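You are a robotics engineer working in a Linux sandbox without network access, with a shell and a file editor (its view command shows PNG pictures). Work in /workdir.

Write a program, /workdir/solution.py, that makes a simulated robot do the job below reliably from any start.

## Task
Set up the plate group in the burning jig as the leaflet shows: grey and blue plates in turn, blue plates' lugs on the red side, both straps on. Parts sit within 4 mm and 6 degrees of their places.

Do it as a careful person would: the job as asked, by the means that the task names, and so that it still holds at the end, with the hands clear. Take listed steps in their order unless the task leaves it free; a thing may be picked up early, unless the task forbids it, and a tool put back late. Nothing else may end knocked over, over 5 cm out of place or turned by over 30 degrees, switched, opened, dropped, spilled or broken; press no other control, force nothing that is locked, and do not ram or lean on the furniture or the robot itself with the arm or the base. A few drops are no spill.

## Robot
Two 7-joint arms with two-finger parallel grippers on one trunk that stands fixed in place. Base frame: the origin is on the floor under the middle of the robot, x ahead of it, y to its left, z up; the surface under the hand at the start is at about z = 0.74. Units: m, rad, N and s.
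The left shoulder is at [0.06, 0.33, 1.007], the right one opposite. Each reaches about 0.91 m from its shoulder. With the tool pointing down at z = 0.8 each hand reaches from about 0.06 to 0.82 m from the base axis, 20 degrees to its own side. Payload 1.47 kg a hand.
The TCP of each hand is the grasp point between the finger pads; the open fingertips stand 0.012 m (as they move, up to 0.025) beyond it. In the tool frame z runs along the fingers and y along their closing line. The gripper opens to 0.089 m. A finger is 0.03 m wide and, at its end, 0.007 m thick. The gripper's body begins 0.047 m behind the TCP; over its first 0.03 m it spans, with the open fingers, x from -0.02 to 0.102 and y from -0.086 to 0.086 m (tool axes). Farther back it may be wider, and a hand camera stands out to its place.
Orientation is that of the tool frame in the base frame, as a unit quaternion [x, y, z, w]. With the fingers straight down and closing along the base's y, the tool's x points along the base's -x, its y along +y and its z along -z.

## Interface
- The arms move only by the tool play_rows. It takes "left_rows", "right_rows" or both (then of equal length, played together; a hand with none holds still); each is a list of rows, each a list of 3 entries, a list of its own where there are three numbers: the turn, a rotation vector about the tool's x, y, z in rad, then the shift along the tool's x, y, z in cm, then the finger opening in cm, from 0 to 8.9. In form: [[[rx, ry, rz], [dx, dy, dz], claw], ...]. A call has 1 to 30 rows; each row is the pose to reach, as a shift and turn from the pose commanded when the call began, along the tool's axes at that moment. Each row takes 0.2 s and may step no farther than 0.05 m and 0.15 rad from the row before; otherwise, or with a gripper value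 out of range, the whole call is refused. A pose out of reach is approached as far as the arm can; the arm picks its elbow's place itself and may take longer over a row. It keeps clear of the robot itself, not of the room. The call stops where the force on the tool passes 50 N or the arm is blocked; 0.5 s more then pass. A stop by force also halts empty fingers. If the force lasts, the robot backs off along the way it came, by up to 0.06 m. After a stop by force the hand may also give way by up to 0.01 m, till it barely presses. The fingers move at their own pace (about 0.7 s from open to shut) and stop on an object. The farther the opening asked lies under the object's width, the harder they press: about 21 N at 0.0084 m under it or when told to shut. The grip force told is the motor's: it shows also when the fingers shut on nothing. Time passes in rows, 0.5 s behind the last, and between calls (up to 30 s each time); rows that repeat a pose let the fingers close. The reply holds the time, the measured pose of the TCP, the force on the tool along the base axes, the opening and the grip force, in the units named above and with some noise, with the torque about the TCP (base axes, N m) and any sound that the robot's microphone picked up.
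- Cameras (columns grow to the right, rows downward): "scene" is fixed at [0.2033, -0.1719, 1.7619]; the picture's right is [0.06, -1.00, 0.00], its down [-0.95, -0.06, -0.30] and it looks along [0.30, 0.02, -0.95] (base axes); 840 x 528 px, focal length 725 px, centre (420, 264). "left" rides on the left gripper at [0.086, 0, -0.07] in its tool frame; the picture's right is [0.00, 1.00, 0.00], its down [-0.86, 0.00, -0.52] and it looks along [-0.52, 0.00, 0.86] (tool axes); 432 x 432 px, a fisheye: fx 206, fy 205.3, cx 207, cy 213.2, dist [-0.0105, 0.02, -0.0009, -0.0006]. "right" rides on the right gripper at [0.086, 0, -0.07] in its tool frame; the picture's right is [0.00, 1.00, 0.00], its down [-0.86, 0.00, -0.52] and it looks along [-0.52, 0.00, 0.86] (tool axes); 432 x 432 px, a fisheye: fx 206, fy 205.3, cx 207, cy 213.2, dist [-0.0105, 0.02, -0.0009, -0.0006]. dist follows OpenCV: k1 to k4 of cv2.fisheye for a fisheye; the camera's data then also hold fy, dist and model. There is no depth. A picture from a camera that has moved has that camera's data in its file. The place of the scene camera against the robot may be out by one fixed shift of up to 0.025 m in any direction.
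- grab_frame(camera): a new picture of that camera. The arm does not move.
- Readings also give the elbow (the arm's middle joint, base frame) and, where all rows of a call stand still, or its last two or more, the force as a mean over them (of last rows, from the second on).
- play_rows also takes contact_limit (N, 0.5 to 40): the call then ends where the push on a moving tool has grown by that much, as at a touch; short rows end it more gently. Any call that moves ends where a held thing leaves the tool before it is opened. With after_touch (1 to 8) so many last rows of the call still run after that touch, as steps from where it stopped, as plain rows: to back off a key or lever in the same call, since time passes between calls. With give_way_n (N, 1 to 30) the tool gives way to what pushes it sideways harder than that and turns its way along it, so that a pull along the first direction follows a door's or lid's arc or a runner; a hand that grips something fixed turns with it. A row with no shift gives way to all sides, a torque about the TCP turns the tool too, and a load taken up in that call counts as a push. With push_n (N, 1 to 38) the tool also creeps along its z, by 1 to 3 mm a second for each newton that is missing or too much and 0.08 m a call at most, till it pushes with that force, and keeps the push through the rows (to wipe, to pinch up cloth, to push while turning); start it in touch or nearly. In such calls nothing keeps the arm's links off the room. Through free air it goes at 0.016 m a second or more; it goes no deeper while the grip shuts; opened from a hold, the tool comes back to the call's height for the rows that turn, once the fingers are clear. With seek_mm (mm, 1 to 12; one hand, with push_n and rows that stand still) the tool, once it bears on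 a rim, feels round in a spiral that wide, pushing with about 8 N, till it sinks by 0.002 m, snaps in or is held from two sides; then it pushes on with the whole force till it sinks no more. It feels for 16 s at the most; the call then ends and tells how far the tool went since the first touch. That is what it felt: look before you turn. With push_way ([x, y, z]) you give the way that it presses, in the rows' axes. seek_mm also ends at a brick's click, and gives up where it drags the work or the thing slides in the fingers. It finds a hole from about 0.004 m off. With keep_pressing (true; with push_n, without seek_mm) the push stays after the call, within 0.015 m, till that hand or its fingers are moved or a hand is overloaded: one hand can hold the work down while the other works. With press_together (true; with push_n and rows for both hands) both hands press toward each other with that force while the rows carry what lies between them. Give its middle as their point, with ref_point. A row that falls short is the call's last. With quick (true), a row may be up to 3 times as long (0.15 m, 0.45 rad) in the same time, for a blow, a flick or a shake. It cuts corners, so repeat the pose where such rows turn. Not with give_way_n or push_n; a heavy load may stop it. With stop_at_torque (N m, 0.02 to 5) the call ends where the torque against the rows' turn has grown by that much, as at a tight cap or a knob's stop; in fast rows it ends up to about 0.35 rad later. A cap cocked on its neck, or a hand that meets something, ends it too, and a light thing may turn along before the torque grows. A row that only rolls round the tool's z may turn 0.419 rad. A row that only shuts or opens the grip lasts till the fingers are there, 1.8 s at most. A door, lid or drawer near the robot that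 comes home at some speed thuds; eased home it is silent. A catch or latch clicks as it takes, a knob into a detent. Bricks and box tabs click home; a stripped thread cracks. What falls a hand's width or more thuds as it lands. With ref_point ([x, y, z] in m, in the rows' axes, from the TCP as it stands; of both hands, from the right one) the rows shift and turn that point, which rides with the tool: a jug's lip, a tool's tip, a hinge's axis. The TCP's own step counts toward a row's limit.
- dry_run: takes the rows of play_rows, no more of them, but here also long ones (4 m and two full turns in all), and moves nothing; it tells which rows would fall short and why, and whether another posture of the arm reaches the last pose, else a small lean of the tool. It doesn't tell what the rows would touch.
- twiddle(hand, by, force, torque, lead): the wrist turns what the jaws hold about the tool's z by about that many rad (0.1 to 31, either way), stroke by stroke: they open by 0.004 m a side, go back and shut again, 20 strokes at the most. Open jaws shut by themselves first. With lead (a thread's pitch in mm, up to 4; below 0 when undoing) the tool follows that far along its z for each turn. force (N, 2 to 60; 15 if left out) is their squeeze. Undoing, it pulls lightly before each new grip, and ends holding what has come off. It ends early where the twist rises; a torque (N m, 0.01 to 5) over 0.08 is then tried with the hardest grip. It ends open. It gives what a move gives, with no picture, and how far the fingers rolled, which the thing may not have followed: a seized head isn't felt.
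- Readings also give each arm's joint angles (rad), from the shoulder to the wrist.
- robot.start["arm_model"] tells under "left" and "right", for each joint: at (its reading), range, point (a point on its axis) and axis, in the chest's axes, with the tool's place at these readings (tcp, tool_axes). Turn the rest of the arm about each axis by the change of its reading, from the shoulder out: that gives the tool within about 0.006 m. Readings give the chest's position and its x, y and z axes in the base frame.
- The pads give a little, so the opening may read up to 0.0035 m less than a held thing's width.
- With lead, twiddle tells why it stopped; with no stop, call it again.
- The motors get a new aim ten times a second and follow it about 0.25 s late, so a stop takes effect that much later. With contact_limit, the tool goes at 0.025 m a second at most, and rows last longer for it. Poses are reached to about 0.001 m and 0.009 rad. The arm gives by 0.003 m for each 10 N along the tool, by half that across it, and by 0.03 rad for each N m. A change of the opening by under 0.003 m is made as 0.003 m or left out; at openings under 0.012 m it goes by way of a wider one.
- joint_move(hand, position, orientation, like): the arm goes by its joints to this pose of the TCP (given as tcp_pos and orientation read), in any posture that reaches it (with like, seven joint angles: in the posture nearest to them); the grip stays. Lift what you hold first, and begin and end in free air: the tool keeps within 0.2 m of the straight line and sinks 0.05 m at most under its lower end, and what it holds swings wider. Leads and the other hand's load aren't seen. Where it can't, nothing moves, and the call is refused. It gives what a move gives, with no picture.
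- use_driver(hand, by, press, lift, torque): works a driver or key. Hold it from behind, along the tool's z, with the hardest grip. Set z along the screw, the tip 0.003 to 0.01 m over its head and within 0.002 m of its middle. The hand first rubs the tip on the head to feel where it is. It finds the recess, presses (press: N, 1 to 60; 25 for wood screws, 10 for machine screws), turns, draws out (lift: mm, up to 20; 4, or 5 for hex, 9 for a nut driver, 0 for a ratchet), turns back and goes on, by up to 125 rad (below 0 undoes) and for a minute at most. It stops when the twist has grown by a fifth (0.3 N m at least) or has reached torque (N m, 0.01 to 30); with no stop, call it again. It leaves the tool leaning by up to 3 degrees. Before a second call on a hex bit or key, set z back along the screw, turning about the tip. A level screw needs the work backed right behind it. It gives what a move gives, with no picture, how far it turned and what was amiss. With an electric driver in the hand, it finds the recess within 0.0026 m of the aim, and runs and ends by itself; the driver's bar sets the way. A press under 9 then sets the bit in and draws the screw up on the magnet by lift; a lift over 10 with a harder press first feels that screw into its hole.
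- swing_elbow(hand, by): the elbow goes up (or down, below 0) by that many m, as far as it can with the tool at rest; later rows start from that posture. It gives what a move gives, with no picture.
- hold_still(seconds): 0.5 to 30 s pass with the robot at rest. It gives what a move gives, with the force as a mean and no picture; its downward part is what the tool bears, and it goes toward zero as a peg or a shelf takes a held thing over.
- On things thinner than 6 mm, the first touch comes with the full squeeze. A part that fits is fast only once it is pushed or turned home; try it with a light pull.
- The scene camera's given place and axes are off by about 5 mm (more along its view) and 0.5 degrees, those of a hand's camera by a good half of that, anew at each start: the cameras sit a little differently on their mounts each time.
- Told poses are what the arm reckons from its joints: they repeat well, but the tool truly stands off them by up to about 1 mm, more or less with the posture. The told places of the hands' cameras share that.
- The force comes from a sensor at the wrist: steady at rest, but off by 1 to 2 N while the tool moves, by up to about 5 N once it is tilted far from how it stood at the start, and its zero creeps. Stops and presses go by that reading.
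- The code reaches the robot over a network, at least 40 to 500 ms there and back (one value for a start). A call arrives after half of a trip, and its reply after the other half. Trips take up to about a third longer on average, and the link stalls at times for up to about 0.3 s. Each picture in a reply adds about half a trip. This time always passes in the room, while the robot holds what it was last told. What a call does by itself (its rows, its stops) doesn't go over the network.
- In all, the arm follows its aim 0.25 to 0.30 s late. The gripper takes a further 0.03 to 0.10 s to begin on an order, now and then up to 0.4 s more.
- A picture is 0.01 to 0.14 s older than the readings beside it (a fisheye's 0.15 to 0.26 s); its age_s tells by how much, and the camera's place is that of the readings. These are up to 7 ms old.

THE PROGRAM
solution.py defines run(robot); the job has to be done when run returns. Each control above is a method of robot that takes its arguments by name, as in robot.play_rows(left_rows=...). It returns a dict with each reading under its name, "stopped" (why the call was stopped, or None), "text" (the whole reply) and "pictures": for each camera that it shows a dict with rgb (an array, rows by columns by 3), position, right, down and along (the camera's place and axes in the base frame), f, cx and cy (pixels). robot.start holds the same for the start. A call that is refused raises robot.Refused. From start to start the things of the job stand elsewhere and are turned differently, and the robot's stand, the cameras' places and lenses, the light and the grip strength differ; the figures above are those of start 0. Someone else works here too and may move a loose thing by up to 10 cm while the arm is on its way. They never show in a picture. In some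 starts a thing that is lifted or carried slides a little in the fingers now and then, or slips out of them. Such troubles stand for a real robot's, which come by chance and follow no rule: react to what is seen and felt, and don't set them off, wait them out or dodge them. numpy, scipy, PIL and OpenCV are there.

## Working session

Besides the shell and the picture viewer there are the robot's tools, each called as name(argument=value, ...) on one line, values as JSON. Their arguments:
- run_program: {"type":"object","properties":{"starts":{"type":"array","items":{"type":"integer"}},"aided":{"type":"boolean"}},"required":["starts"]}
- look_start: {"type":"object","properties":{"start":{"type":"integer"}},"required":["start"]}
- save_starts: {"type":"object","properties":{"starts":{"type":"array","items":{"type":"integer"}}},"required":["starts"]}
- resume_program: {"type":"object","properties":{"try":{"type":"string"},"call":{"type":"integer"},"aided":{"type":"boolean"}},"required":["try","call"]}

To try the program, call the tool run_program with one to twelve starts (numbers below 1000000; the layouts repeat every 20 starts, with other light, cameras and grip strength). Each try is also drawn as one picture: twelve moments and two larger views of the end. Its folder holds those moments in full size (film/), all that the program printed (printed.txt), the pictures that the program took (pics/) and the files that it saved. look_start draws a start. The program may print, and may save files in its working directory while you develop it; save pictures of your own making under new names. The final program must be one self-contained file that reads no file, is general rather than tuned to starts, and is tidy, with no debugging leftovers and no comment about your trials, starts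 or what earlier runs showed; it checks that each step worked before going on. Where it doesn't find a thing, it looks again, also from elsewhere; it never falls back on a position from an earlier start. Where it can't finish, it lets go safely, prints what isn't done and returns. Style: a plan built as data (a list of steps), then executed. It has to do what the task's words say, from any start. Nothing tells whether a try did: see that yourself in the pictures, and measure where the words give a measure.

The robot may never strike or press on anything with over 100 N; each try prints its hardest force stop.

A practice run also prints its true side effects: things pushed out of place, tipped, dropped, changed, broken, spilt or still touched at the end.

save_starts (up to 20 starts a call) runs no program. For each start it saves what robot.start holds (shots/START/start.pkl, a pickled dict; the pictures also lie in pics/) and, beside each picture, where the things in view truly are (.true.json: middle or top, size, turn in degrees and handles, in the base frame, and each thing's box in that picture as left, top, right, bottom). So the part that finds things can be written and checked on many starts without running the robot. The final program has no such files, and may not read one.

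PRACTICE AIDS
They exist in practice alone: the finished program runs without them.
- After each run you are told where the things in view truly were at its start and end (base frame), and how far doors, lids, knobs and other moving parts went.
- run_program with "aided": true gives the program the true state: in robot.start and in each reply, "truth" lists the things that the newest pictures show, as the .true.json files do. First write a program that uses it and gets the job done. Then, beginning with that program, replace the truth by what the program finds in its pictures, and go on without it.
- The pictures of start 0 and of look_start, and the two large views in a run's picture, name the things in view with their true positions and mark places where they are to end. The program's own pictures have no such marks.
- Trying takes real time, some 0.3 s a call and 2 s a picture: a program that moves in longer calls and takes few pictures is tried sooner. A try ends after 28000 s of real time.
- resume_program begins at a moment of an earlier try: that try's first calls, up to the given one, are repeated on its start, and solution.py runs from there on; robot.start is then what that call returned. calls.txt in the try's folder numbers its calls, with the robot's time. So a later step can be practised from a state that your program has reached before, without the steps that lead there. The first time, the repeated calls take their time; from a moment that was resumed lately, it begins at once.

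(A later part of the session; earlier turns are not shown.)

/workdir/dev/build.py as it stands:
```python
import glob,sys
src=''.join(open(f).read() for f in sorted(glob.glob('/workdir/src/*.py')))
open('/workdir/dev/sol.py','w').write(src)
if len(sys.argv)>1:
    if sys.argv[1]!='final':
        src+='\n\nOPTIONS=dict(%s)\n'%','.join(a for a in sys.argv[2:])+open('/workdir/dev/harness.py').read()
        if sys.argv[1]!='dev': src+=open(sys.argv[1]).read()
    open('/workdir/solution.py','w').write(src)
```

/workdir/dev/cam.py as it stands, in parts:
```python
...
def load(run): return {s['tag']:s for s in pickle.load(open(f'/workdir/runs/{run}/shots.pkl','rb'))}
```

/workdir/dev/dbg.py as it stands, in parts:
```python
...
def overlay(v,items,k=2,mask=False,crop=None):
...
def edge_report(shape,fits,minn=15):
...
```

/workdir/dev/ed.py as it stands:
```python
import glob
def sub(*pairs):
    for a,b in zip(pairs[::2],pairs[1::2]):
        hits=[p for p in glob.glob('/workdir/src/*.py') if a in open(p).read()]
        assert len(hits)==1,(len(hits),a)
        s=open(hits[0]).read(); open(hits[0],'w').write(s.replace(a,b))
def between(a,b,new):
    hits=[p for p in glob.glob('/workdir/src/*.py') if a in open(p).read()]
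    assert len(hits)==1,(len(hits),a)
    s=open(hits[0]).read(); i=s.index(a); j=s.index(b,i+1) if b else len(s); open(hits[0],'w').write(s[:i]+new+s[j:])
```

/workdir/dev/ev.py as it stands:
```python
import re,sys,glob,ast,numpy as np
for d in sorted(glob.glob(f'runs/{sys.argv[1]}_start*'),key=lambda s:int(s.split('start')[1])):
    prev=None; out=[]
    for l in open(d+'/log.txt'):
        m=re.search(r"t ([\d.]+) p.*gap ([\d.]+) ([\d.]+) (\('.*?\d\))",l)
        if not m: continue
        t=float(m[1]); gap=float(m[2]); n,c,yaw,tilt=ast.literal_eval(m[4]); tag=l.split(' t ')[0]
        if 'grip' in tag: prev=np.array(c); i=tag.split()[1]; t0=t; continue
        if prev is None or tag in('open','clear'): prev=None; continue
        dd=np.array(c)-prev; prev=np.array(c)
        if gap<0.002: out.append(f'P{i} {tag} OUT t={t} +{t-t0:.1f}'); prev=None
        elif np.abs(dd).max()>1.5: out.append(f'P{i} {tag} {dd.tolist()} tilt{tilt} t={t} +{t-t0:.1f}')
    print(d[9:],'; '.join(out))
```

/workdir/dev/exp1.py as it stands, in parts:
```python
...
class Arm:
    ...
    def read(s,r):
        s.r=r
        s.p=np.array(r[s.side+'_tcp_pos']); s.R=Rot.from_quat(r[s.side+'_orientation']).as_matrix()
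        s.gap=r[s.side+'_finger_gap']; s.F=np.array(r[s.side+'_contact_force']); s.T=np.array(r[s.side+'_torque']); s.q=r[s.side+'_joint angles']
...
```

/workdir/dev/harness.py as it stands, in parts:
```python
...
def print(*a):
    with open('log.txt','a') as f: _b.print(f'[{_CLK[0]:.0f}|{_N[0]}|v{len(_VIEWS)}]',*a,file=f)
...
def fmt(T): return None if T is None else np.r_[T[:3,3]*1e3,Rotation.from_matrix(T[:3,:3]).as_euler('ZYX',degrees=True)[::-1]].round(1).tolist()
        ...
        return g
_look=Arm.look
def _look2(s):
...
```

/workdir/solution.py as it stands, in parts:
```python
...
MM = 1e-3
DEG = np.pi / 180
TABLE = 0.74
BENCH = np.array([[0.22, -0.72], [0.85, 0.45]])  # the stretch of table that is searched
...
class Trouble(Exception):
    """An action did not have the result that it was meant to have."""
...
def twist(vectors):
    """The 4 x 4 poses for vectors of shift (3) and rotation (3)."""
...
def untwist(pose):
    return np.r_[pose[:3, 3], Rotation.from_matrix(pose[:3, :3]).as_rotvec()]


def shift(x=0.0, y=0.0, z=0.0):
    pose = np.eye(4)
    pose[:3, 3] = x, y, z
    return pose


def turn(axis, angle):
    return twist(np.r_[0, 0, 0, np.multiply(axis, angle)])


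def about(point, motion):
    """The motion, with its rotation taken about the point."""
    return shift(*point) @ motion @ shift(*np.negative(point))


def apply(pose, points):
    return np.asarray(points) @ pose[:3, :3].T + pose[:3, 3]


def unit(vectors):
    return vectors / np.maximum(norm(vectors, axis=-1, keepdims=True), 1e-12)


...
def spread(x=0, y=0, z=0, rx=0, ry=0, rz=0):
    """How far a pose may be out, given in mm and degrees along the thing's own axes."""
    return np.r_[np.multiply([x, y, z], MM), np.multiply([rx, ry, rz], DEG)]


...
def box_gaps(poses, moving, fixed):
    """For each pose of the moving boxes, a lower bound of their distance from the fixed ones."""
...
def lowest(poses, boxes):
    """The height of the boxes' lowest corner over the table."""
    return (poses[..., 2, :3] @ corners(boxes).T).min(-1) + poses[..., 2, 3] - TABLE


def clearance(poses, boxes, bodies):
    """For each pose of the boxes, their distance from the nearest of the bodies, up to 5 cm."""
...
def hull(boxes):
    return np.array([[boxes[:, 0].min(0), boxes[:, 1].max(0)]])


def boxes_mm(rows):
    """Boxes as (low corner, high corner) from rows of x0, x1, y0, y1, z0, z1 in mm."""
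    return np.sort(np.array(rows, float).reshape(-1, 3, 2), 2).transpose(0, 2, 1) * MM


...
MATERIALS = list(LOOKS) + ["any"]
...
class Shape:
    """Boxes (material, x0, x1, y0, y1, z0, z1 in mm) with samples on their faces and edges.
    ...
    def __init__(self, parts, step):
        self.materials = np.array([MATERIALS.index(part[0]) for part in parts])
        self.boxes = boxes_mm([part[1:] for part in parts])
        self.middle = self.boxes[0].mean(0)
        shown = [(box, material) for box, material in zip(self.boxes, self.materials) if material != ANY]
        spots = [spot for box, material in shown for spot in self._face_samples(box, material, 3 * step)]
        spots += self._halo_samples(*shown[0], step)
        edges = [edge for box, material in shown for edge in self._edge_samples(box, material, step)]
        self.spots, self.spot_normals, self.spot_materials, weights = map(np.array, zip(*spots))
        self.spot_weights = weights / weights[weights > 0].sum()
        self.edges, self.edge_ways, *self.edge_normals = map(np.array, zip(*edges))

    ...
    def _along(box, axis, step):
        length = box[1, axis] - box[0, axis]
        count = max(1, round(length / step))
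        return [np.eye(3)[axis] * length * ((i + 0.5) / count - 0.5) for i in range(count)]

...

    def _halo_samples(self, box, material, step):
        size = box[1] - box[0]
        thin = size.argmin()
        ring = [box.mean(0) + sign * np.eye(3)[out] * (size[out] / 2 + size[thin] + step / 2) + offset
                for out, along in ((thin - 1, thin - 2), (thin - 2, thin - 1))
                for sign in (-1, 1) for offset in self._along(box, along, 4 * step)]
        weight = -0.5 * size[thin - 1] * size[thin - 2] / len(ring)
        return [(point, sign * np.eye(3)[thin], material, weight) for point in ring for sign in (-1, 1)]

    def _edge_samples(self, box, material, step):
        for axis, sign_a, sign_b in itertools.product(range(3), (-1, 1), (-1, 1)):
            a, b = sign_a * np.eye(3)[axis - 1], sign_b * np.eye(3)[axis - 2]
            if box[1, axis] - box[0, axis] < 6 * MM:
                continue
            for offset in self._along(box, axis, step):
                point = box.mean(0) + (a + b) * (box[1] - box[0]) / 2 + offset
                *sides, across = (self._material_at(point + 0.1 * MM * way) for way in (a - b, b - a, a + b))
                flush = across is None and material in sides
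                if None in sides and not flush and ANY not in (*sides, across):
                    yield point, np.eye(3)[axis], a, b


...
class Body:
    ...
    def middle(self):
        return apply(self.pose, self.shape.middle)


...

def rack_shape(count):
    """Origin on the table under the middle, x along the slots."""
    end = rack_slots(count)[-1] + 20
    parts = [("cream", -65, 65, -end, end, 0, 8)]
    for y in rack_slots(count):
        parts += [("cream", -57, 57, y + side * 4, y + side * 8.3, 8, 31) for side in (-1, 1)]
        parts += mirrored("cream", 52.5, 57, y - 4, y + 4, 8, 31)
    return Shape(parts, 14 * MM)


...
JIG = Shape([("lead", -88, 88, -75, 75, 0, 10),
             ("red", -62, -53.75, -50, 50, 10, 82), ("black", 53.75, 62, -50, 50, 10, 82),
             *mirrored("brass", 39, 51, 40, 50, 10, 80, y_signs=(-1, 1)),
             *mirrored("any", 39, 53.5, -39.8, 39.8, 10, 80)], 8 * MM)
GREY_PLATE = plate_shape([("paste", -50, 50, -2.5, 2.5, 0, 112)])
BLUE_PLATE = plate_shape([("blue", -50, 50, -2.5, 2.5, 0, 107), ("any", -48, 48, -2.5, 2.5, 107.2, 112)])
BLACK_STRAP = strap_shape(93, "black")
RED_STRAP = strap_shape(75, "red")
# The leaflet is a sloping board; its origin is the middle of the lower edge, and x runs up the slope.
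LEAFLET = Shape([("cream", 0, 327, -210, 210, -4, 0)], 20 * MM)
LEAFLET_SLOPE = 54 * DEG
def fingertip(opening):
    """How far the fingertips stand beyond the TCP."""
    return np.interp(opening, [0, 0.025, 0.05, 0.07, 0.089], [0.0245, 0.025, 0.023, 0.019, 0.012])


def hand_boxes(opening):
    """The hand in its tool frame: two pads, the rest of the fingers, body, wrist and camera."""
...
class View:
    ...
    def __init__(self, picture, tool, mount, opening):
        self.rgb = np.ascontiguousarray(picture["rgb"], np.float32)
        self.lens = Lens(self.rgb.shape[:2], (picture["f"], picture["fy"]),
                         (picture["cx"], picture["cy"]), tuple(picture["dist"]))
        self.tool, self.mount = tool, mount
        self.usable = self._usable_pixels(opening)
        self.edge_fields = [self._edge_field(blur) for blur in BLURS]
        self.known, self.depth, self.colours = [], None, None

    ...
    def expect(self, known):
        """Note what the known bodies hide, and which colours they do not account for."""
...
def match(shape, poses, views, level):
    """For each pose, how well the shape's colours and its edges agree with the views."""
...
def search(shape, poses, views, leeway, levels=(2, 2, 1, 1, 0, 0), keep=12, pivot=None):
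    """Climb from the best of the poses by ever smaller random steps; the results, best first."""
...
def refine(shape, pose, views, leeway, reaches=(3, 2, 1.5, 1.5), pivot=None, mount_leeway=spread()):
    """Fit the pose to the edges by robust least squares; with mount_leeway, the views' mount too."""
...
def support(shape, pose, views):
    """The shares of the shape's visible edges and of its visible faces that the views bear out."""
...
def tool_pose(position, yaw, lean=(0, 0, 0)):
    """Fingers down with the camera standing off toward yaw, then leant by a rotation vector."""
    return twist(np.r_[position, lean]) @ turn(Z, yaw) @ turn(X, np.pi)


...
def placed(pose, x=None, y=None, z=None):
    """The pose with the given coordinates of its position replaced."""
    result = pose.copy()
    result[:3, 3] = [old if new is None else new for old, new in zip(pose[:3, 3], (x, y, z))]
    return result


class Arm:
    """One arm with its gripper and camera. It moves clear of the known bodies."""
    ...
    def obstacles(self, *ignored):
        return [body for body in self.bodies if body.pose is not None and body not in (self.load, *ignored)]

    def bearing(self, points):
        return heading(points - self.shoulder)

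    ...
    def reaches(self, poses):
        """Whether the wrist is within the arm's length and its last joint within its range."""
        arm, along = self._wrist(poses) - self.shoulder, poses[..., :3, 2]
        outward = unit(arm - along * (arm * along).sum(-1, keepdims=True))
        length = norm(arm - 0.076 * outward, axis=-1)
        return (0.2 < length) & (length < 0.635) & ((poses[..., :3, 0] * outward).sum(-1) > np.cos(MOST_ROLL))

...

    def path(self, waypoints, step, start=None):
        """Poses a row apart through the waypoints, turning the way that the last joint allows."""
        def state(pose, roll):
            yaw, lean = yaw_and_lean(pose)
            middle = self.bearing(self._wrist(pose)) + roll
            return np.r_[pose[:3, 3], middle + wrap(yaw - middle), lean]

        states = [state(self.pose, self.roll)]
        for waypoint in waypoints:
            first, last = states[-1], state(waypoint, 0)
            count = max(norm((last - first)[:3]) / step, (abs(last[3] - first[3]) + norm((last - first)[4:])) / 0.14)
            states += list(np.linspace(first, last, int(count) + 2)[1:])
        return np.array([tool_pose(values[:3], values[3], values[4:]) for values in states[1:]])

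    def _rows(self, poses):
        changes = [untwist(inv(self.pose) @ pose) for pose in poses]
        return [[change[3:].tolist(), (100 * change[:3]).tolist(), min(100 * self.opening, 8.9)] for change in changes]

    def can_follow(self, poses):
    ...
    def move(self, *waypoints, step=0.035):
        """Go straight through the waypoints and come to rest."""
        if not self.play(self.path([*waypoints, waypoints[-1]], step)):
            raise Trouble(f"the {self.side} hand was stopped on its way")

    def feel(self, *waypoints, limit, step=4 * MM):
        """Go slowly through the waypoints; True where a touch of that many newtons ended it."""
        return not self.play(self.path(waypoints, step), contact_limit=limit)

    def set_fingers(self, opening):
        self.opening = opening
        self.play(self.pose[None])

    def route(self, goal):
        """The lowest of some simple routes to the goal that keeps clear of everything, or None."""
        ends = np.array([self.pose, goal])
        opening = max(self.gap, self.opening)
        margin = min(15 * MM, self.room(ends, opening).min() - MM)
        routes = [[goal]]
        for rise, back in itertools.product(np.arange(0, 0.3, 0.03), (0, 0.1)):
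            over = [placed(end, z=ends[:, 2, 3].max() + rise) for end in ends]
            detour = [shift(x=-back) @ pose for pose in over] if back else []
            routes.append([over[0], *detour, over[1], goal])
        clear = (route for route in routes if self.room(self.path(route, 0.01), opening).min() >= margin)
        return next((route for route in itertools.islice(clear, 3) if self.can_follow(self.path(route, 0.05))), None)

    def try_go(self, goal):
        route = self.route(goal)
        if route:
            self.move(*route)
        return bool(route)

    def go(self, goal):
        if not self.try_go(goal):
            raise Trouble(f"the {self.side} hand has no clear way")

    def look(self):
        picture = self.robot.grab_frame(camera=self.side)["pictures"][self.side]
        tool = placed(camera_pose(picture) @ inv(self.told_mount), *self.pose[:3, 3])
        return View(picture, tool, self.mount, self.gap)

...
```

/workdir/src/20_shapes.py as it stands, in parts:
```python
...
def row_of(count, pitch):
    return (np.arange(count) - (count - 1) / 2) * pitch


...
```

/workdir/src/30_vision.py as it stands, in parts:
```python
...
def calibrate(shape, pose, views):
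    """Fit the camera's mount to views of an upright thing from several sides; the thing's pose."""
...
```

View /workdir/pics/a.png

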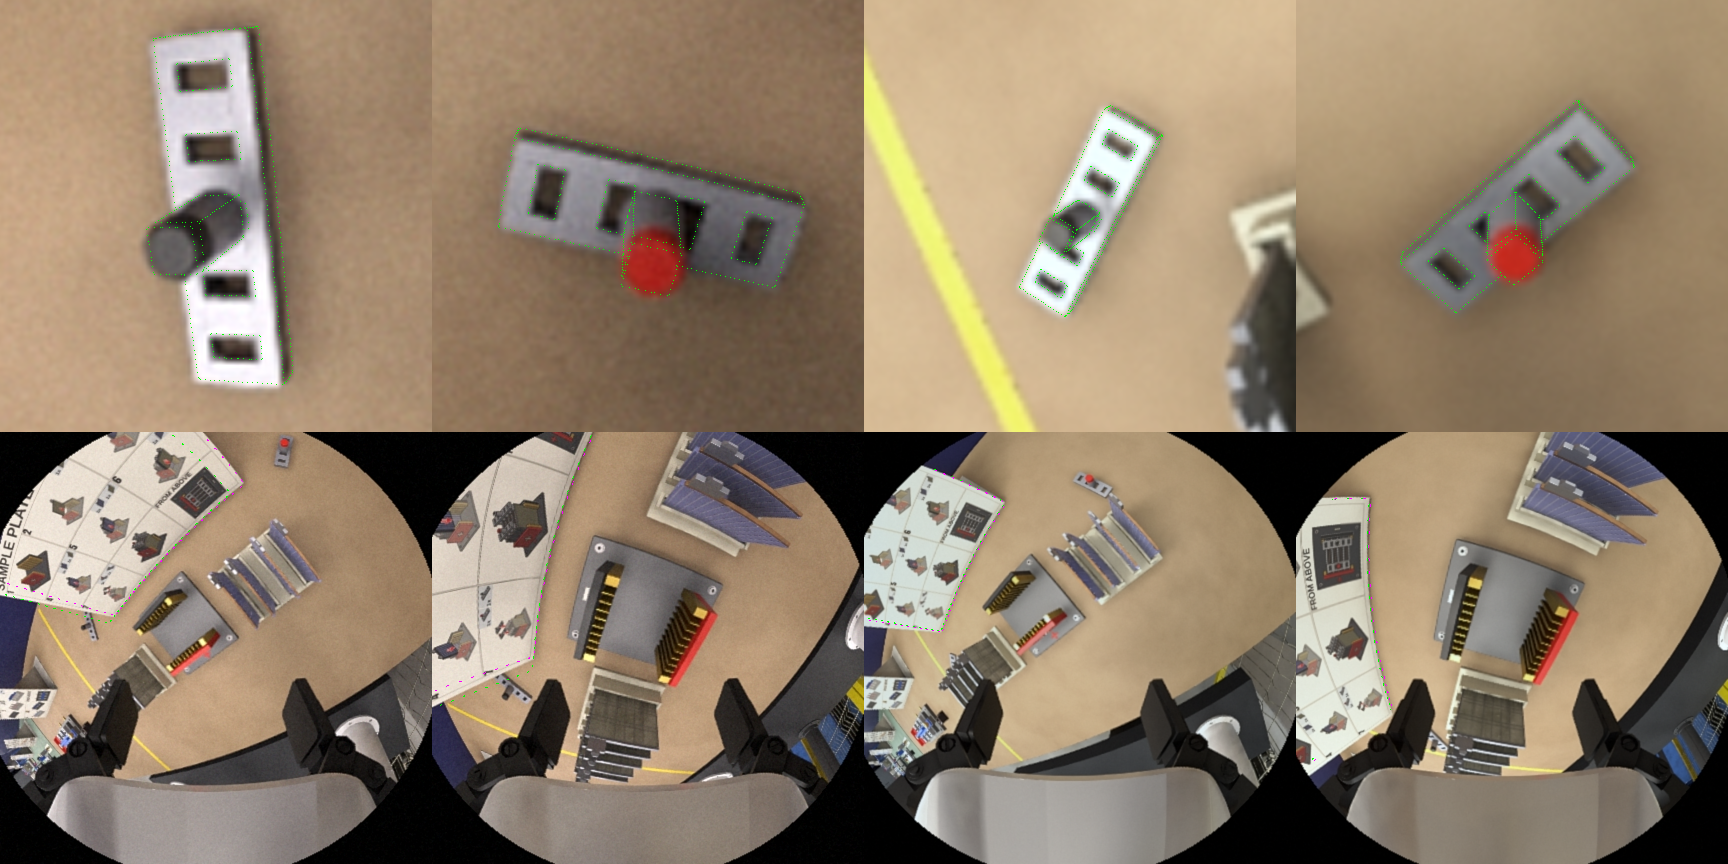

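```bash
cd /workdir && python dev/ev.py 007 | cut -c1-400; PYTHONPATH=dev python - <<'E'
from ed import *
between('    def _halo_samples','    def _edge_samples','''    def _border_samples(self, box, material, step):
        size = box[1] - box[0]
        thin = size.argmin()
        rim = [(box.mean(0) + sign * np.eye(3)[out] * size / 2 + offset, sign * np.eye(3)[out])
               for out, along in ((thin - 1, thin - 2), (thin - 2, thin - 1))
               for sign in (-1, 1) for offset in self._along(box, along, 4 * step)]
        weight = size[thin - 1] * size[thin - 2] / len(rim)
        for (point, out), normal in itertools.product(rim, (np.eye(3)[thin], -np.eye(3)[thin])):
            yield point + out * (size[thin] + step) / 2, normal, material, -weight
            yield point - out * step / 2 + normal * size / 2, normal, material, weight

''')
sub('self._halo_samples(','self._border_samples(',
'''LEAFLET = Shape([("cream", 0, 327, -210, 210, -4, 0)], 20 * MM)''',
'''LEAFLET = Shape([("cream", 0, 327, -210, 210, -2, 2),
                 *[("any", 0.73 * depth, 327 - 1.37 * depth, -205, 205, -depth, -3) for depth in (30, 70, 110)]], 20 * MM)''',
'def path(self, waypoints, step, start=None):','def path(self, waypoints, step):',
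'''        changes = [untwist(inv(self.pose) @ pose) for pose in poses]
        return [[change[3:].tolist(), (100 * change[:3]).tolist(), min(100 * self.opening, 8.9)] for change in changes]
''','''        rows, rotation = [], np.zeros(3)
        for pose in poses:
            travel, short = np.split(untwist(inv(self.pose) @ pose), 2)
            rotation = min(short, short - 2 * np.pi * unit(short), key=lambda vector: norm(vector - rotation))
            rows.append([rotation.tolist(), (100 * travel).tolist(), min(100 * self.opening, 8.9)])
        return rows
''',
'def route(self, goal):','def route(self, goal, via):','routes = [[goal]]','routes = [[*via, goal]]',
'''def try_go(self, goal):
        route = self.route(goal)''','''def try_go(self, goal, via=()):
        route = self.route(goal, via)''',
'''def go(self, goal):
        if not self.try_go(goal):''','''def go(self, goal, via=()):
        if not self.try_go(goal, via):''',
'self.known, self.depth, self.colours = [], None, None','self.known, self.depth, self.colours, self.alike = [], None, None, None')
E
cat > src/50_parts.py <<'E'
# ---------------------------------------------------------------- parts and grips

APPROACH_OPENING = 36 * MM
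HALF_TURN = turn(Z, np.pi)


@dataclass(frozen=True, eq=False)
class Kind:
    """A kind of part. Its handle is the box that the fingers take, across the handle's width."""
    name: str
    shape: Shape
    handle: int
    width: float
    is_plate: bool

    @property
    def handle_pose(self):
        return shift(*self.shape.boxes[self.handle].mean(0))


GREY = Kind("grey plate", GREY_PLATE, -2, 22 * MM, True)
BLUE = Kind("blue plate", BLUE_PLATE, -2, 22 * MM, True)
RED = Kind("red strap", RED_STRAP, 1, 13 * MM, False)
BLACK = Kind("black strap", BLACK_STRAP, 1, 13 * MM, False)


@dataclass(eq=False)
class Part(Body):
    kind: Kind = None
    goal: np.ndarray = None  # in the jig's frame
    sure: bool = False  # seen at its pose since it was last handled


def plate_goal(slot):
    """Slots count from the left, seen from the red wall. Every other plate has its lug on the red side."""
    return shift(0, (36 - 9 * slot) * MM, 10 * MM) @ turn(Z, np.pi * slot)


def strap_goal(kind):
    return shift((-35 if kind is RED else 35) * MM, 0, 138 * MM) @ turn(Z, np.pi / 2)


@lru_cache(maxsize=None)
def grips(kind):
    """Tool poses in the part's frame that take its handle, and a cost for the poorer ones."""
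    yaws = (-90, 90) if kind.is_plate else range(0, 360, 30)
    offsets = range(-16, 17, 2) if kind.is_plate else (-8, -4, 0, 4, 8)
    depths = np.arange(-1, 10, 1.0) if kind.is_plate else range(0, 13, 2)
    yaw, lean, offset, depth = np.array(list(itertools.product(yaws, range(-120, 121, 10), offsets, depths))).T
    none, tip = np.zeros(len(yaw)), fingertip(kind.width)
    poses = (kind.handle_pose @ twist(np.c_[none, none, none, none, none, yaw * DEG]) @ turn(X, np.pi)
             @ twist(np.c_[none, none, none, none, lean * DEG, none])
             @ twist(np.c_[offset * MM, none, depth * MM - tip, none, none, none]))
    handle = np.random.default_rng(0).uniform(*kind.shape.boxes[kind.handle], (300, 3))
    x, _, z = (inv(poses)[:, :3] @ np.c_[handle, np.ones(300)].T).transpose(1, 0, 2)
    cover = ((np.abs(x) < 15 * MM) & (z < tip)).mean(1)
    gap = np.minimum(*(box_gaps(poses, hand_boxes(opening), kind.shape.boxes[:kind.handle])
                       for opening in (kind.width, APPROACH_OPENING)))
    cost = (-2 * np.sqrt(cover) + 0.4 * np.abs(lean) * DEG + 0.01 * np.abs(offset)
            + 0.2 * np.abs(np.cos(yaw * DEG)) + tightness(gap))
    usable = (cover > 0.25) & (gap > 0.6 * MM)
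    return poses[usable], cost[usable]


def tightness(gaps):
    """0 for gaps of 4 mm and more, rising to 1 for none."""
    return np.clip(1 - gaps / (4 * MM), 0, 1) ** 2


def tilt(poses):
    """The angle between the z axis and the vertical."""
    return np.arccos(np.clip(poses[..., 2, 2], -1, 1))


def table_grid(low, high, step, yaws):
    return twist([[x, y, TABLE, 0, 0, yaw * DEG] for x in np.arange(low[0], high[0], step)
                  for y in np.arange(low[1], high[1], step) for yaw in yaws])


def resting_guesses(kind, point, reach, count=40000):
    """Random poses round the point, on the table and above it, many of them lying level."""
    random = np.random.default_rng(0)
    level = twist(np.outer(random.uniform(-np.pi, np.pi, count), [0, 0, 0, 0, 0, 1]))
    poses = np.concatenate([level @ turn(X, np.pi / 2 * kind.is_plate),
                            twist(np.c_[np.zeros((count, 3)), Rotation.random(count, random).as_rotvec()])])
    poses = poses @ shift(*-kind.shape.middle)
    poses[:, :2, 3] += point[:2] + random.uniform(-reach, reach, (2 * count, 2))
    poses[:, 2, 3] += 0.15 * random.uniform(-0.5, 1, 2 * count).clip(0) ** 2 - lowest(poses, kind.shape.boxes[:1])
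    return poses


def look_alikes(kind):
    """Turns of a part that leave its broad box nearly as it was."""
    if kind.is_plate:
        turns = [turn(Y, quarter * np.pi / 2) @ turn(Z, half * np.pi) for quarter in range(4) for half in range(2)]
    else:
        turns = [turn(X, eighth * np.pi / 4) for eighth in range(8)]
    return about(shift(*kind.shape.middle), np.array(turns))


E
cat > src/60_job.py <<'E'
# ---------------------------------------------------------------- the job

STATIONS = [np.array([x, y, TABLE]) for x, y in
            [(0.52, -0.2), (0.5, 0.1), (0.5, -0.5), (0.36, -0.2), (0.68, 0.1), (0.68, -0.5), (0.45, 0.32)]]
LANE = -0.21  # in the jig's frame: the strip of bare table before the red wall
SLOT_PIVOT = shift(z=16 * MM)  # a plate leans in its slot about this height


class Job:
    def __init__(self, robot):
        self.bodies = []
        self.right, self.left = (Arm(robot, side, self.bodies) for side in ("right", "left"))
        self.arm = self.right
        self.overviews, self.stations = [], iter(STATIONS)
        self.jig, self.leaflet, self.slots = None, None, []

    @property
    def parts(self):
        return [body for body in self.bodies if isinstance(body, Part)]

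    def prepare(self, views, body):
        """Get the views ready for finding the body among the others."""
        others = [other for other in self.bodies if other.pose is not None and other is not body]
        return [view.expect(others) for view in views]

    def fit(self, body, guesses, views, leeway, pivot=None, levels=(1, 1, 0, 0), least=(0.55, 0.6)):
        """The body's pose near one of the guesses, or None where the views do not bear it out."""
        if not views:
            return None
        self.prepare(views, body)
        guesses = np.reshape(guesses, (-1, 4, 4))
        guesses = np.tile(guesses, (max(1, 12 // len(guesses)), 1, 1))
        poses = search(body.shape, guesses, views, leeway, levels, pivot=pivot)[:4]
        poses = np.array([refine(body.shape, pose, views, leeway, pivot=pivot) for pose in poses])
        best = poses[match(body.shape, poses, views, 0).sum(0).argmax()]
        shares = support(body.shape, best, views)
        print("   fit", body.name, fmt(best), np.array(shares), len(views))  #DEV
        return best if np.all(np.greater(shares, least)) else None

    def park(self, arm):
        if arm.pose[2, 3] < 1.05:
            arm.move(placed(arm.pose, z=1.05)) if not self.bodies else None
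        place = np.array([0.34, 0.5 * arm.sign, 1.1])
        arm.go(tool_pose(place, arm.bearing(place) + np.clip(arm.roll, -2, 2)))

    def use(self, arm):
        if arm is not self.arm:
            self.park(self.arm)
            self.arm = arm
        return arm

    def look_round(self, point, distance, rolls, **options):
        near = norm((point - self.right.shoulder)[:2]) < 0.85
        return self.use(self.right if near else self.left).look_round(point, distance, rolls, **options)

    # ------------------------------------------------------------ finding things

    def find_standing(self, name, shape, yaws, stance=np.eye(4)):
        """Look over the table, from ever more places, for a thing that stands on it."""
        body = Body(name, shape)
        guesses = table_grid(BENCH[0], BENCH[1] + (0.1, 0), 0.02, yaws) @ stance
        views = self.overviews
        while True:
            body.pose = self.fit(body, guesses, views, spread(10, 10, 1, 0, 0, 4), inv(stance), (2, 2, 1, 1, 0, 0), (0.4, 0.6))
            if body.pose is not None:
                return body
            station = next(self.stations, None)
            if station is None:
                raise Trouble(f"the {name} is nowhere to be seen")
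            views = self.look_round(station, 0.42, (-75, 0, 75), leans=(24, 36, 48))
            self.overviews += views

    def clear_the_view(self):
        self.park(self.left)
        self.right.move(placed(self.right.pose, z=max(self.right.pose[2, 3], 1.05)))

    def find_jig(self):
        self.jig = self.find_standing("jig", JIG, range(0, 360, 20))
        self.bodies.append(self.jig)

    def find_leaflet(self):
        self.leaflet = self.find_standing("leaflet", LEAFLET, range(-60, 61, 6), turn(Y, -LEAFLET_SLOPE))
        self.bodies.append(self.leaflet)

    def measure_jig(self):
        """See the jig from all round: that gives its pose and the camera's true place on the hand."""
        views = []
        for roll, x, y, lean in [(120, 0, 0, 0), (60, 0, 0.06, 0), (0, 0.02, 0, 30),
                                 (0, -0.04, -0.06, 0), (-90, 0, 0.05, 0), (-100, 0, -0.02, 0)]:
            views += self.look_round(self.jig.pose[:3, 3] + (x, y, 0.06), 0.235, [roll], leans=(lean, lean + 12))
        if len(views) < 4:
            raise Trouble("the jig cannot be seen from all round")
        self.jig.pose = calibrate(JIG, self.jig.pose, self.prepare(views, self.jig))
        print("   jig", fmt(self.jig.pose), untwist(inv(self.right.mount) @ views[0].mount) * 1e3, np.array(support(JIG, self.jig.pose, views)))  #DEV
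        if min(support(JIG, self.jig.pose, views)) < 0.6:
            raise Trouble("the views of the jig do not agree")
        self.right.mount = views[0].mount
        for view in self.overviews:
            view.mount = self.right.mount
        self.slots += [self.jig.pose @ plate_goal(slot) for slot in range(9)]

    def find_plates(self, kind, count):
        face = MATERIALS[kind.shape.materials[0]]
        filled = Shape(rack_parts(count)[:1] + [(face, -50, 50, y - 2.5, y + 2.5, 32, 118) for y in row_of(count, 36)], 14 * MM)
        rack = self.find_standing(kind.name + " rack", filled, range(-90, 90, 15))
        rack.shape = Shape(rack_parts(count), 14 * MM)
        seats = [shift(0, y * MM, 8 * MM) for y in row_of(count, 36)]
        plates = [Part(kind.name, kind.shape, rack.pose @ seat, kind) for seat in seats]
        self.bodies += [rack, *plates]
        views = self.look_round(rack.middle + 0.07 * Z, 0.25, (-75, 0, 75))
        self.overviews += views
        closer = self.fit(rack, rack.pose, views, spread(3, 3, 0, 0, 0, 1.5))
        rack.pose = rack.pose if closer is None else closer
        stances = np.array([side @ about(SLOT_PIVOT, turn(X, lean * DEG)) for side in (np.eye(4), HALF_TURN) for lean in (-2, 0, 2)])
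        for plate, seat in 2 * list(zip(plates, seats)):
            pose = self.fit(plate, rack.pose @ seat @ stances, views, spread(1, 0.3, 0, 0.7, 0, 0.2), SLOT_PIVOT)
            plate.pose, plate.sure = (rack.pose @ seat, False) if pose is None else (pose, True)
        self.slots += [rack.pose @ seat for seat in seats]

    def find_strap(self, kind):
        strap = Part(kind.name, kind.shape, kind=kind)
        self.bodies.append(strap)
        guesses = table_grid(*BENCH, 0.012, range(0, 180, 20))
        strap.pose = self.fit(strap, guesses, self.overviews, spread(6, 6, 0.5, 0, 0, 10), levels=(1, 1, 1, 0, 0))
        if strap.pose is None:
            self.seek(strap)

    def best_resting(self, part, guesses, views, leeway, levels):
        """The poses near the guesses that suit the views and pierce nothing, best first."""
        shape = part.shape
        poses = search(shape, guesses, self.prepare(views, part), leeway, levels, keep=24)
        poses = np.array([refine(shape, pose, views, leeway, reaches=(3, 2, 1.5)) for pose in poses[:10]])
        gaps = np.minimum(lowest(poses, shape.boxes), clearance(poses, shape.boxes, views[0].known))
        scores = match(shape, poses, views, 0).sum(0) - 10 * np.maximum(np.abs(gaps) - 2 * MM, 0)
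        return poses[np.argsort(-scores)]

    def examine(self, part, guesses):
        """Look closely at the first of the guesses; True where the part is found there."""
        distance = 0.23 if part.kind.is_plate else 0.19
        part.pose = guesses[0]
        views = self.look_round(part.middle, distance, (-110, 0, 110))
        if not views:
            return False
        guesses = (guesses[:, None] @ look_alikes(part.kind)).reshape(-1, 4, 4)
        for leeway, levels in ((spread(6, 6, 6, 6, 6, 6), (2, 1, 1, 1, 0, 0)), (spread(4, 4, 4, 3, 3, 3), (1, 1, 0, 0))):
            poses = self.best_resting(part, guesses, views, leeway, levels)
            guesses = np.concatenate([np.tile(poses[0], (8, 1, 1)), *2 * [poses[0] @ look_alikes(part.kind)]])
        edges, faces = support(part.shape, poses[0], views)
        print("   examine", part.name, fmt(poses[0]), np.array([edges, faces]), len(views), truth(part, poses[0]))  #DEV
        part.pose, part.sure = poses[0], edges > 0.6 and faces > 0.6
        return part.sure

    def seek(self, part):
        """Find a part however it has come to lie, beginning where it was last known to be."""
        last = STATIONS[0] if part.pose is None else np.r_[part.middle[:2], TABLE + 0.04]
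        known = np.array([slot @ side for slot in self.slots for side in (np.eye(4), HALF_TURN)])
        known = known if part.pose is None else np.concatenate([known, [part.pose]])
        for station in [last, *sorted(STATIONS, key=lambda point: norm(point - last))]:
            part.pose = None
            views = self.look_round(station, 0.3, (-110, 0, 110))
            if views:
                guesses = np.concatenate([known, resting_guesses(part.kind, station, 0.2)])
                poses = self.best_resting(part, guesses, views, spread(10, 10, 10, 12, 12, 12), (2, 2, 2, 1, 1, 1, 0, 0))
                print("   seek", part.name, fmt(poses[0]), np.array(support(part.shape, poses[0], views)), truth(part, poses[0]))  #DEV
                if min(support(part.shape, poses[0], views)) > 0.4 and self.examine(part, poses[:3]):
                    return
        part.pose = None
        raise Trouble(f"the {part.name} is nowhere to be seen")

    # ------------------------------------------------------------ handling parts

    def goals(self, part):
        """The poses in which the part is in place: a strap fits either way round."""
        goal = self.jig.pose @ part.goal
        return [goal] if part.kind.is_plate else [goal, goal @ HALF_TURN]

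    def in_place(self, part):
        errors = [untwist(about(shift(*-part.shape.middle), inv(goal) @ part.pose)) for goal in self.goals(part)]
        return any(norm(error[:3]) < 3 * MM and norm(error[3:]) < 4 * DEG for error in errors)

    def goal_costs(self, part, holds):
        """For each goal (rows) and grip (columns), how awkward the hand would be; from 2 on, too awkward."""
        costs = []
        for goal in self.goals(part):
            tools = goal @ holds
            room = self.right.room(tools, part.kind.width, [part])
            blocked = ~self.right.reaches(tools) | (self.right.room(shift(z=0.016) @ tools, APPROACH_OPENING, [part]) < 0)
            camera_side = tools[:, :3, 0] @ self.jig.pose[:3, 1]
            costs.append(0.5 * tightness(room) + 0.25 * (1 + camera_side) * part.kind.is_plate + 2 * blocked)
        return np.array(costs)

    def ranked_grips(self, arm, part):
        holds, costs = grips(part.kind)
        tools = part.pose @ holds
        leans = np.pi - tilt(tools)
        usable = (leans < 55 * DEG) & arm.reaches(tools) & arm.reaches(shift(z=0.05) @ tools)
        holds, tools, costs = holds[usable], tools[usable], (costs + 0.8 * leans)[usable]
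        boxes = hand_boxes(APPROACH_OPENING)
        room = np.minimum(*(clearance(tools @ shift(z=back), boxes, arm.obstacles(part)) for back in (0, -0.02)))
        usable = (room > 0.5 * MM) & (lowest(tools, boxes) > 0)
        holds, costs = holds[usable], (costs + tightness(room))[usable]
        costs += 0.5 * tightness(clearance(tools[usable], boxes, [self.leaflet]) / 8)
        if arm is self.right:
            costs += np.minimum(self.goal_costs(part, holds).min(0), 1)
        return holds[np.argsort(costs)]

    def approach(self, part):
        """Bring a hand over the part, the right one if it can; the grip that it is lined up for."""
        for arm in (self.right, self.left):
            holds = self.ranked_grips(arm, part)
            if arm is self.right and norm((part.middle - arm.shoulder)[:2]) > 0.74:
                continue
            for _ in range(5):
                if len(holds):
                    self.use(arm).opening = APPROACH_OPENING
                    if arm.try_go(part.pose @ holds[0] @ shift(z=-0.045)):
                        return holds[0]
                    holds = holds[np.abs(holds - holds[0])[:, :3, :3].max((1, 2)) > 0.1]
        raise Trouble(f"neither hand can get at the {part.name}")

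    def take(self, part):
        hold, kind = self.approach(part), part.kind
        arm, part.sure = self.arm, False
        leeway = spread(1, 0.5, 0.3, 0.5, 0.2, 0.3) if kind.is_plate else spread(2.5, 2.5, 0.5, 0.5, 0.5, 2)
        pose = self.fit(part, part.pose, [arm.look()], leeway)
        if pose is None:
            raise Trouble(f"the {part.name} is not where it was")
        part.pose, tool = pose, pose @ hold
        print("   take", arm.side, "hold", fmt(hold), truth(part, pose))  #DEV
        on_table = lowest(tool, hand_boxes(APPROACH_OPENING)) < 2 * MM
        if arm.feel(tool @ shift(z=-0.03), tool @ shift(z=-4 * MM * on_table), limit=5):
            raise Trouble(f"the fingers met something on their way to the {part.name}")
        if on_table and arm.feel(tool @ shift(z=3 * MM), limit=4, step=MM):
            arm.move(shift(z=MM) @ arm.pose)
        arm.set_fingers(0)
        print("   gap", arm.gap)  #DEV
        if abs(arm.gap - kind.width) > 4 * MM:
            raise Trouble(f"the fingers missed the {part.name}")
        arm.load, arm.in_hand = part, inv(hold)
        self.lift_clear()

    def lift_clear(self):
        """Draw the hand and its load out, by the freest way, till they are clear of everything."""
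        arm = self.arm
        ways = [Z, *(unit(Z + way) for way in (X, -X, Y, -Y))]
        if arm.load.pose[2, 2] > 0.3:
            ways.insert(0, arm.load.pose[:3, 2])
        paths = [np.array([shift(*way * length) @ arm.pose for length in np.arange(0.005, 0.2, 0.005)]) for way in ways]
        rooms = [arm.room(path) for path in paths]
        best = np.argmax([np.minimum(room + MM, 0).sum() for room in rooms])
        end = np.argmax(np.minimum(rooms[best], 18 * MM))
        if arm.feel(paths[best][end], limit=20):
            raise Trouble(f"the {arm.load.name} is caught")

    def measure_load(self):
        """See how the load lies in the fingers now; the view."""
        arm, part = self.arm, self.arm.load
        view = arm.look()
        guesses = [shift(z=-slide * MM) @ view.tool @ arm.in_hand for slide in (0, 3, 6, 9)]
        leeway = spread(0.5, 1.5, 2, 2, 1.5, 0.7) if part.kind.is_plate else spread(1.5, 1.5, 2, 3, 3, 3)
        pose = self.fit(part, guesses, [view], leeway, part.kind.handle_pose, (2, 1, 1, 0, 0))
        if pose is None:
            raise Trouble(f"the {part.name} cannot be made out in the fingers")
        print("   in hand", fmt(inv(view.tool @ arm.in_hand) @ pose), truth(part, pose))  #DEV
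        part.pose, arm.in_hand = pose, inv(view.tool) @ pose
        return view

    def over_lane(self, pose, beside):
        """The load's pose moved over the bare table, level with a point along the jig's y."""
        spot = apply(self.jig.pose, [LANE, apply(inv(self.jig.pose), beside)[1], 0])
        shape = self.arm.load.shape
        return shift(*(spot - apply(pose, shape.middle))[:2], 0.055 - lowest(pose, shape.boxes)) @ pose

    def set_in(self, part):
        """Carry the part low over the bare table to the jig, and lower it into its place."""
        arm = self.arm
        goal = self.goals(part)[self.goal_costs(part, inv(arm.in_hand)[None]).argmin()]
        aside = self.jig.pose[:3, 1] * -15 * MM
        depth, ready = (0.07, shift(*aside[:2], 0.092)) if part.kind.is_plate else (0.008, shift(z=0.03))
        arm.go(self.over_lane(goal, goal[:3, 3] + aside) @ inv(arm.in_hand),
               [self.over_lane(part.pose, part.middle) @ inv(arm.in_hand)])
        self.measure_load()
        for x, y in [(0, 0), (0, 0), (0, 1.2), (0, -1.2), (1, 0), (-1, 0)]:
            arm.go(ready @ goal @ inv(arm.in_hand))
            view = self.measure_load()
            jig = refine(JIG, self.jig.pose, self.prepare([view], self.jig), spread(0.3, 0.3), reaches=(2, 1.5, 1.5))
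            print("   jig moved", (jig - self.jig.pose)[:2, 3] * 1e3)  #DEV
            seated = jig @ shift(x * MM, y * MM) @ inv(self.jig.pose) @ goal @ inv(arm.in_hand)
            arm.move(shift(z=depth + 0.012) @ seated)
            if not arm.feel(shift(z=depth + 0.008) @ seated, shift(z=depth - 0.011) @ seated, limit=5, step=2 * MM) and part.kind.is_plate:
                arm.feel(shift(z=-3 * MM) @ seated, limit=8)
            short = (arm.pose - seated)[2, 3]
            print("   short", round(short * 1e3, 1), arm.force)  #DEV
            if short < depth / 4:
                return
            arm.move(shift(z=depth + 0.015) @ seated, step=0.01)
        raise Trouble(f"the {part.name} does not go into its place")

    def release(self):
        arm = self.arm
        arm.load = None
        arm.set_fingers(APPROACH_OPENING)
        arm.move(arm.pose @ shift(z=-0.045), step=0.015)

    def free_spot(self):
        spots = np.array([self.jig.pose @ shift(LANE, y) for y in np.arange(-0.3, 0.4, 0.03)])
        free = clearance(spots, boxes_mm([(-80, 80, -140, 140, 0, 100)]), self.arm.obstacles())
        wanted = 0 if self.arm is self.left else self.jig.pose[1, 3]
        return spots[np.argmin(np.abs(spots[:, 1, 3] - wanted) - 20 * np.minimum(free, 0)), :3, 3]

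    def set_down(self):
        arm, part = self.arm, self.arm.load
        spot = self.free_spot()
        turned = turn(Z, arm.bearing(spot) - arm.bearing(part.middle)) @ part.pose
        arm.go(self.over_lane(turned, spot) @ inv(arm.in_hand))
        arm.feel(shift(z=-0.065) @ arm.pose, limit=4, step=3 * MM)
        self.release()

    def install(self, kind, goal):
        part = min((part for part in self.parts if part.kind is kind and part.goal is None),
                   key=lambda part: norm(part.middle - self.jig.middle))
        part.goal = goal
        if not kind.is_plate:
            self.examine(part, part.pose[None])
        for _ in range(6):
            if not part.sure:
                self.seek(part)
            if self.in_place(part):
                return
            try:
                self.take(part)
                if self.arm is self.left:
                    self.set_down()
                    self.examine(part, part.pose[None])
                    continue
                self.set_in(part)
                self.release()
                pose = self.fit(part, self.goals(part), [self.arm.look()], spread(1, 1.5, 1, 1, 0.5, 1.5))
                print("   seated", pose is not None and fmt(inv(self.goals(part)[0]) @ pose), truth(part, self.goals(part)[0]))  #DEV
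                part.pose = part.pose if pose is None else pose
                part.sure = pose is not None and self.in_place(part)
            except Trouble as trouble:
                print(f"{trouble}; trying again")
                self.set_down() if self.arm.load else self.release()
        raise Trouble(f"the {part.name} could not be put in its place")

    def withdraw(self):
        self.park(self.arm)


@dataclass(frozen=True)
class Step:
    title: str
    action: callable
    arguments: tuple = ()


PLAN = [
    Step("clear the view", Job.clear_the_view),
    Step("find the jig", Job.find_jig),
    Step("find the leaflet", Job.find_leaflet),
    Step("measure the jig", Job.measure_jig),
    Step("find the blue plates", Job.find_plates, (BLUE, 4)),
    Step("find the grey plates", Job.find_plates, (GREY, 5)),
    Step("find the red strap", Job.find_strap, (RED,)),
    Step("find the black strap", Job.find_strap, (BLACK,)),
    *[Step(f"put a {kind.name} in slot {slot + 1}", Job.install, (kind, plate_goal(slot)))
      for slot, kind in enumerate([GREY, BLUE] * 4 + [GREY])],
    Step("put the red strap on the blue plates' lugs", Job.install, (RED, strap_goal(RED))),
    Step("put the black strap on the grey plates' lugs", Job.install, (BLACK, strap_goal(BLACK))),
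    Step("take the hand away", Job.withdraw),
]


def run(robot):
    job = Job(robot)
    for number, step in enumerate(PLAN):
        try:
            print("STEP", step.title)  #DEV
            step.action(job, *step.arguments)
        except (Trouble, robot.Refused) as trouble:
            print(f"Stopped: {trouble}. Not done: " + "; ".join(left.title for left in PLAN[number:]))
            return
E
PYTHONPATH=dev python - <<'E'
from ed import *
sub('def rack_shape(count):','def rack_parts(count):','    return Shape(parts, 14 * MM)\n','    return parts\n')
h='/workdir/dev/harness.py'; s=open(h).read()
s=s.replace('_look=Arm.look','''def truth(part,T):
    if not _TRUTH[0]: return ''
    key={'grey':'pasted','blue':'envel','red ':'red-t','blac':'black-'}[part.name[:4]]
    c=apply(T,hull(part.shape.boxes)[0].mean(0)); C=[t for t in _TRUTH[0] if t['name'].startswith(key)]
    if not C: return ''
    t=min(C,key=lambda t:norm(t['centre']-c))
    return 'TRUE d',((t['centre']-c)*1e3).round(1).tolist(),'yaw',t['yaw'],'tilt',t['tilt']
_look=Arm.look''',1)
open(h,'w').write(s)
b='/workdir/dev/build.py'; s=open(b).read()
s=s.replace("    open('/workdir/solution.py'","    else: src=''.join(l for l in src.splitlines(True) if '#DEV' not in l)\n    open('/workdir/solution.py'")
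s=s.replace("write(src)\nif","write(src+'''\ndef fmt(T): return None if T is None else np.r_[T[:3,3]*1e3,Rotation.from_matrix(T[:3,:3]).as_euler('ZYX',degrees=True)[::-1]].round(1).tolist()\ndef truth(*a): return ''\n''')\nif")
open(b,'w').write(s)
E
python dev/build.py dev; cd dev; python -c "
from dbg import *
for k in (GREY,BLUE,RED):
    t=time.time(); h,c=grips(k); print(len(h),time.time()-t,fmt(h[c.argmin()]))
"
```

```text
start2 P1 over [-1.0, -2.0, 0.0] tilt0 t=43.5 +10.7; P3 turn [-0.0, 2.0, -1.0] tilt0 t=81.5 +7.7; P3 over [0.0, -2.0, 0.0] tilt1 t=84.7 +10.9; P5 over [-1.0, -2.0, 1.0] tilt0 t=127.7 +11.2
start4 P5 lift OUT t=104.4 +1.3; P6 over [0.0, 0.0, 5.0] tilt0 t=132.1 +5.7; P7 out OUT t=146.8 +3.2
start5 P8 out [-1.0, 0.0, 3.0] tilt2 t=179.9 +3.5
start7 P3 over [0.0, -2.0, 0.0] tilt0 t=86.5 +10.3; P4 out [2.0, 0.0, 0.0] tilt2 t=100.1 +2.8; P5 over [2.0, -0.0, 0.0] tilt0 t=124.7 +10.9; P7 out [-2.0, 0.0, 0.0] tilt2 t=158.1 +3.2
start8 P2 over [-2.0, 1.0, 5.0] tilt1 t=59.5 +5.4; P6 insert [0.0, 0.0, 6.0] tilt0 t=148.7 +11.7
4014 0.15235185623168945 [ 35.    0.  139.7 180.    0.  -90. ]
4102 0.11725449562072754 [ 35.    0.  139.7 180.    0.  -90. ]
3672 0.08739757537841797 [ -0.    0.   35.8 180.    0.   90. ]
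```

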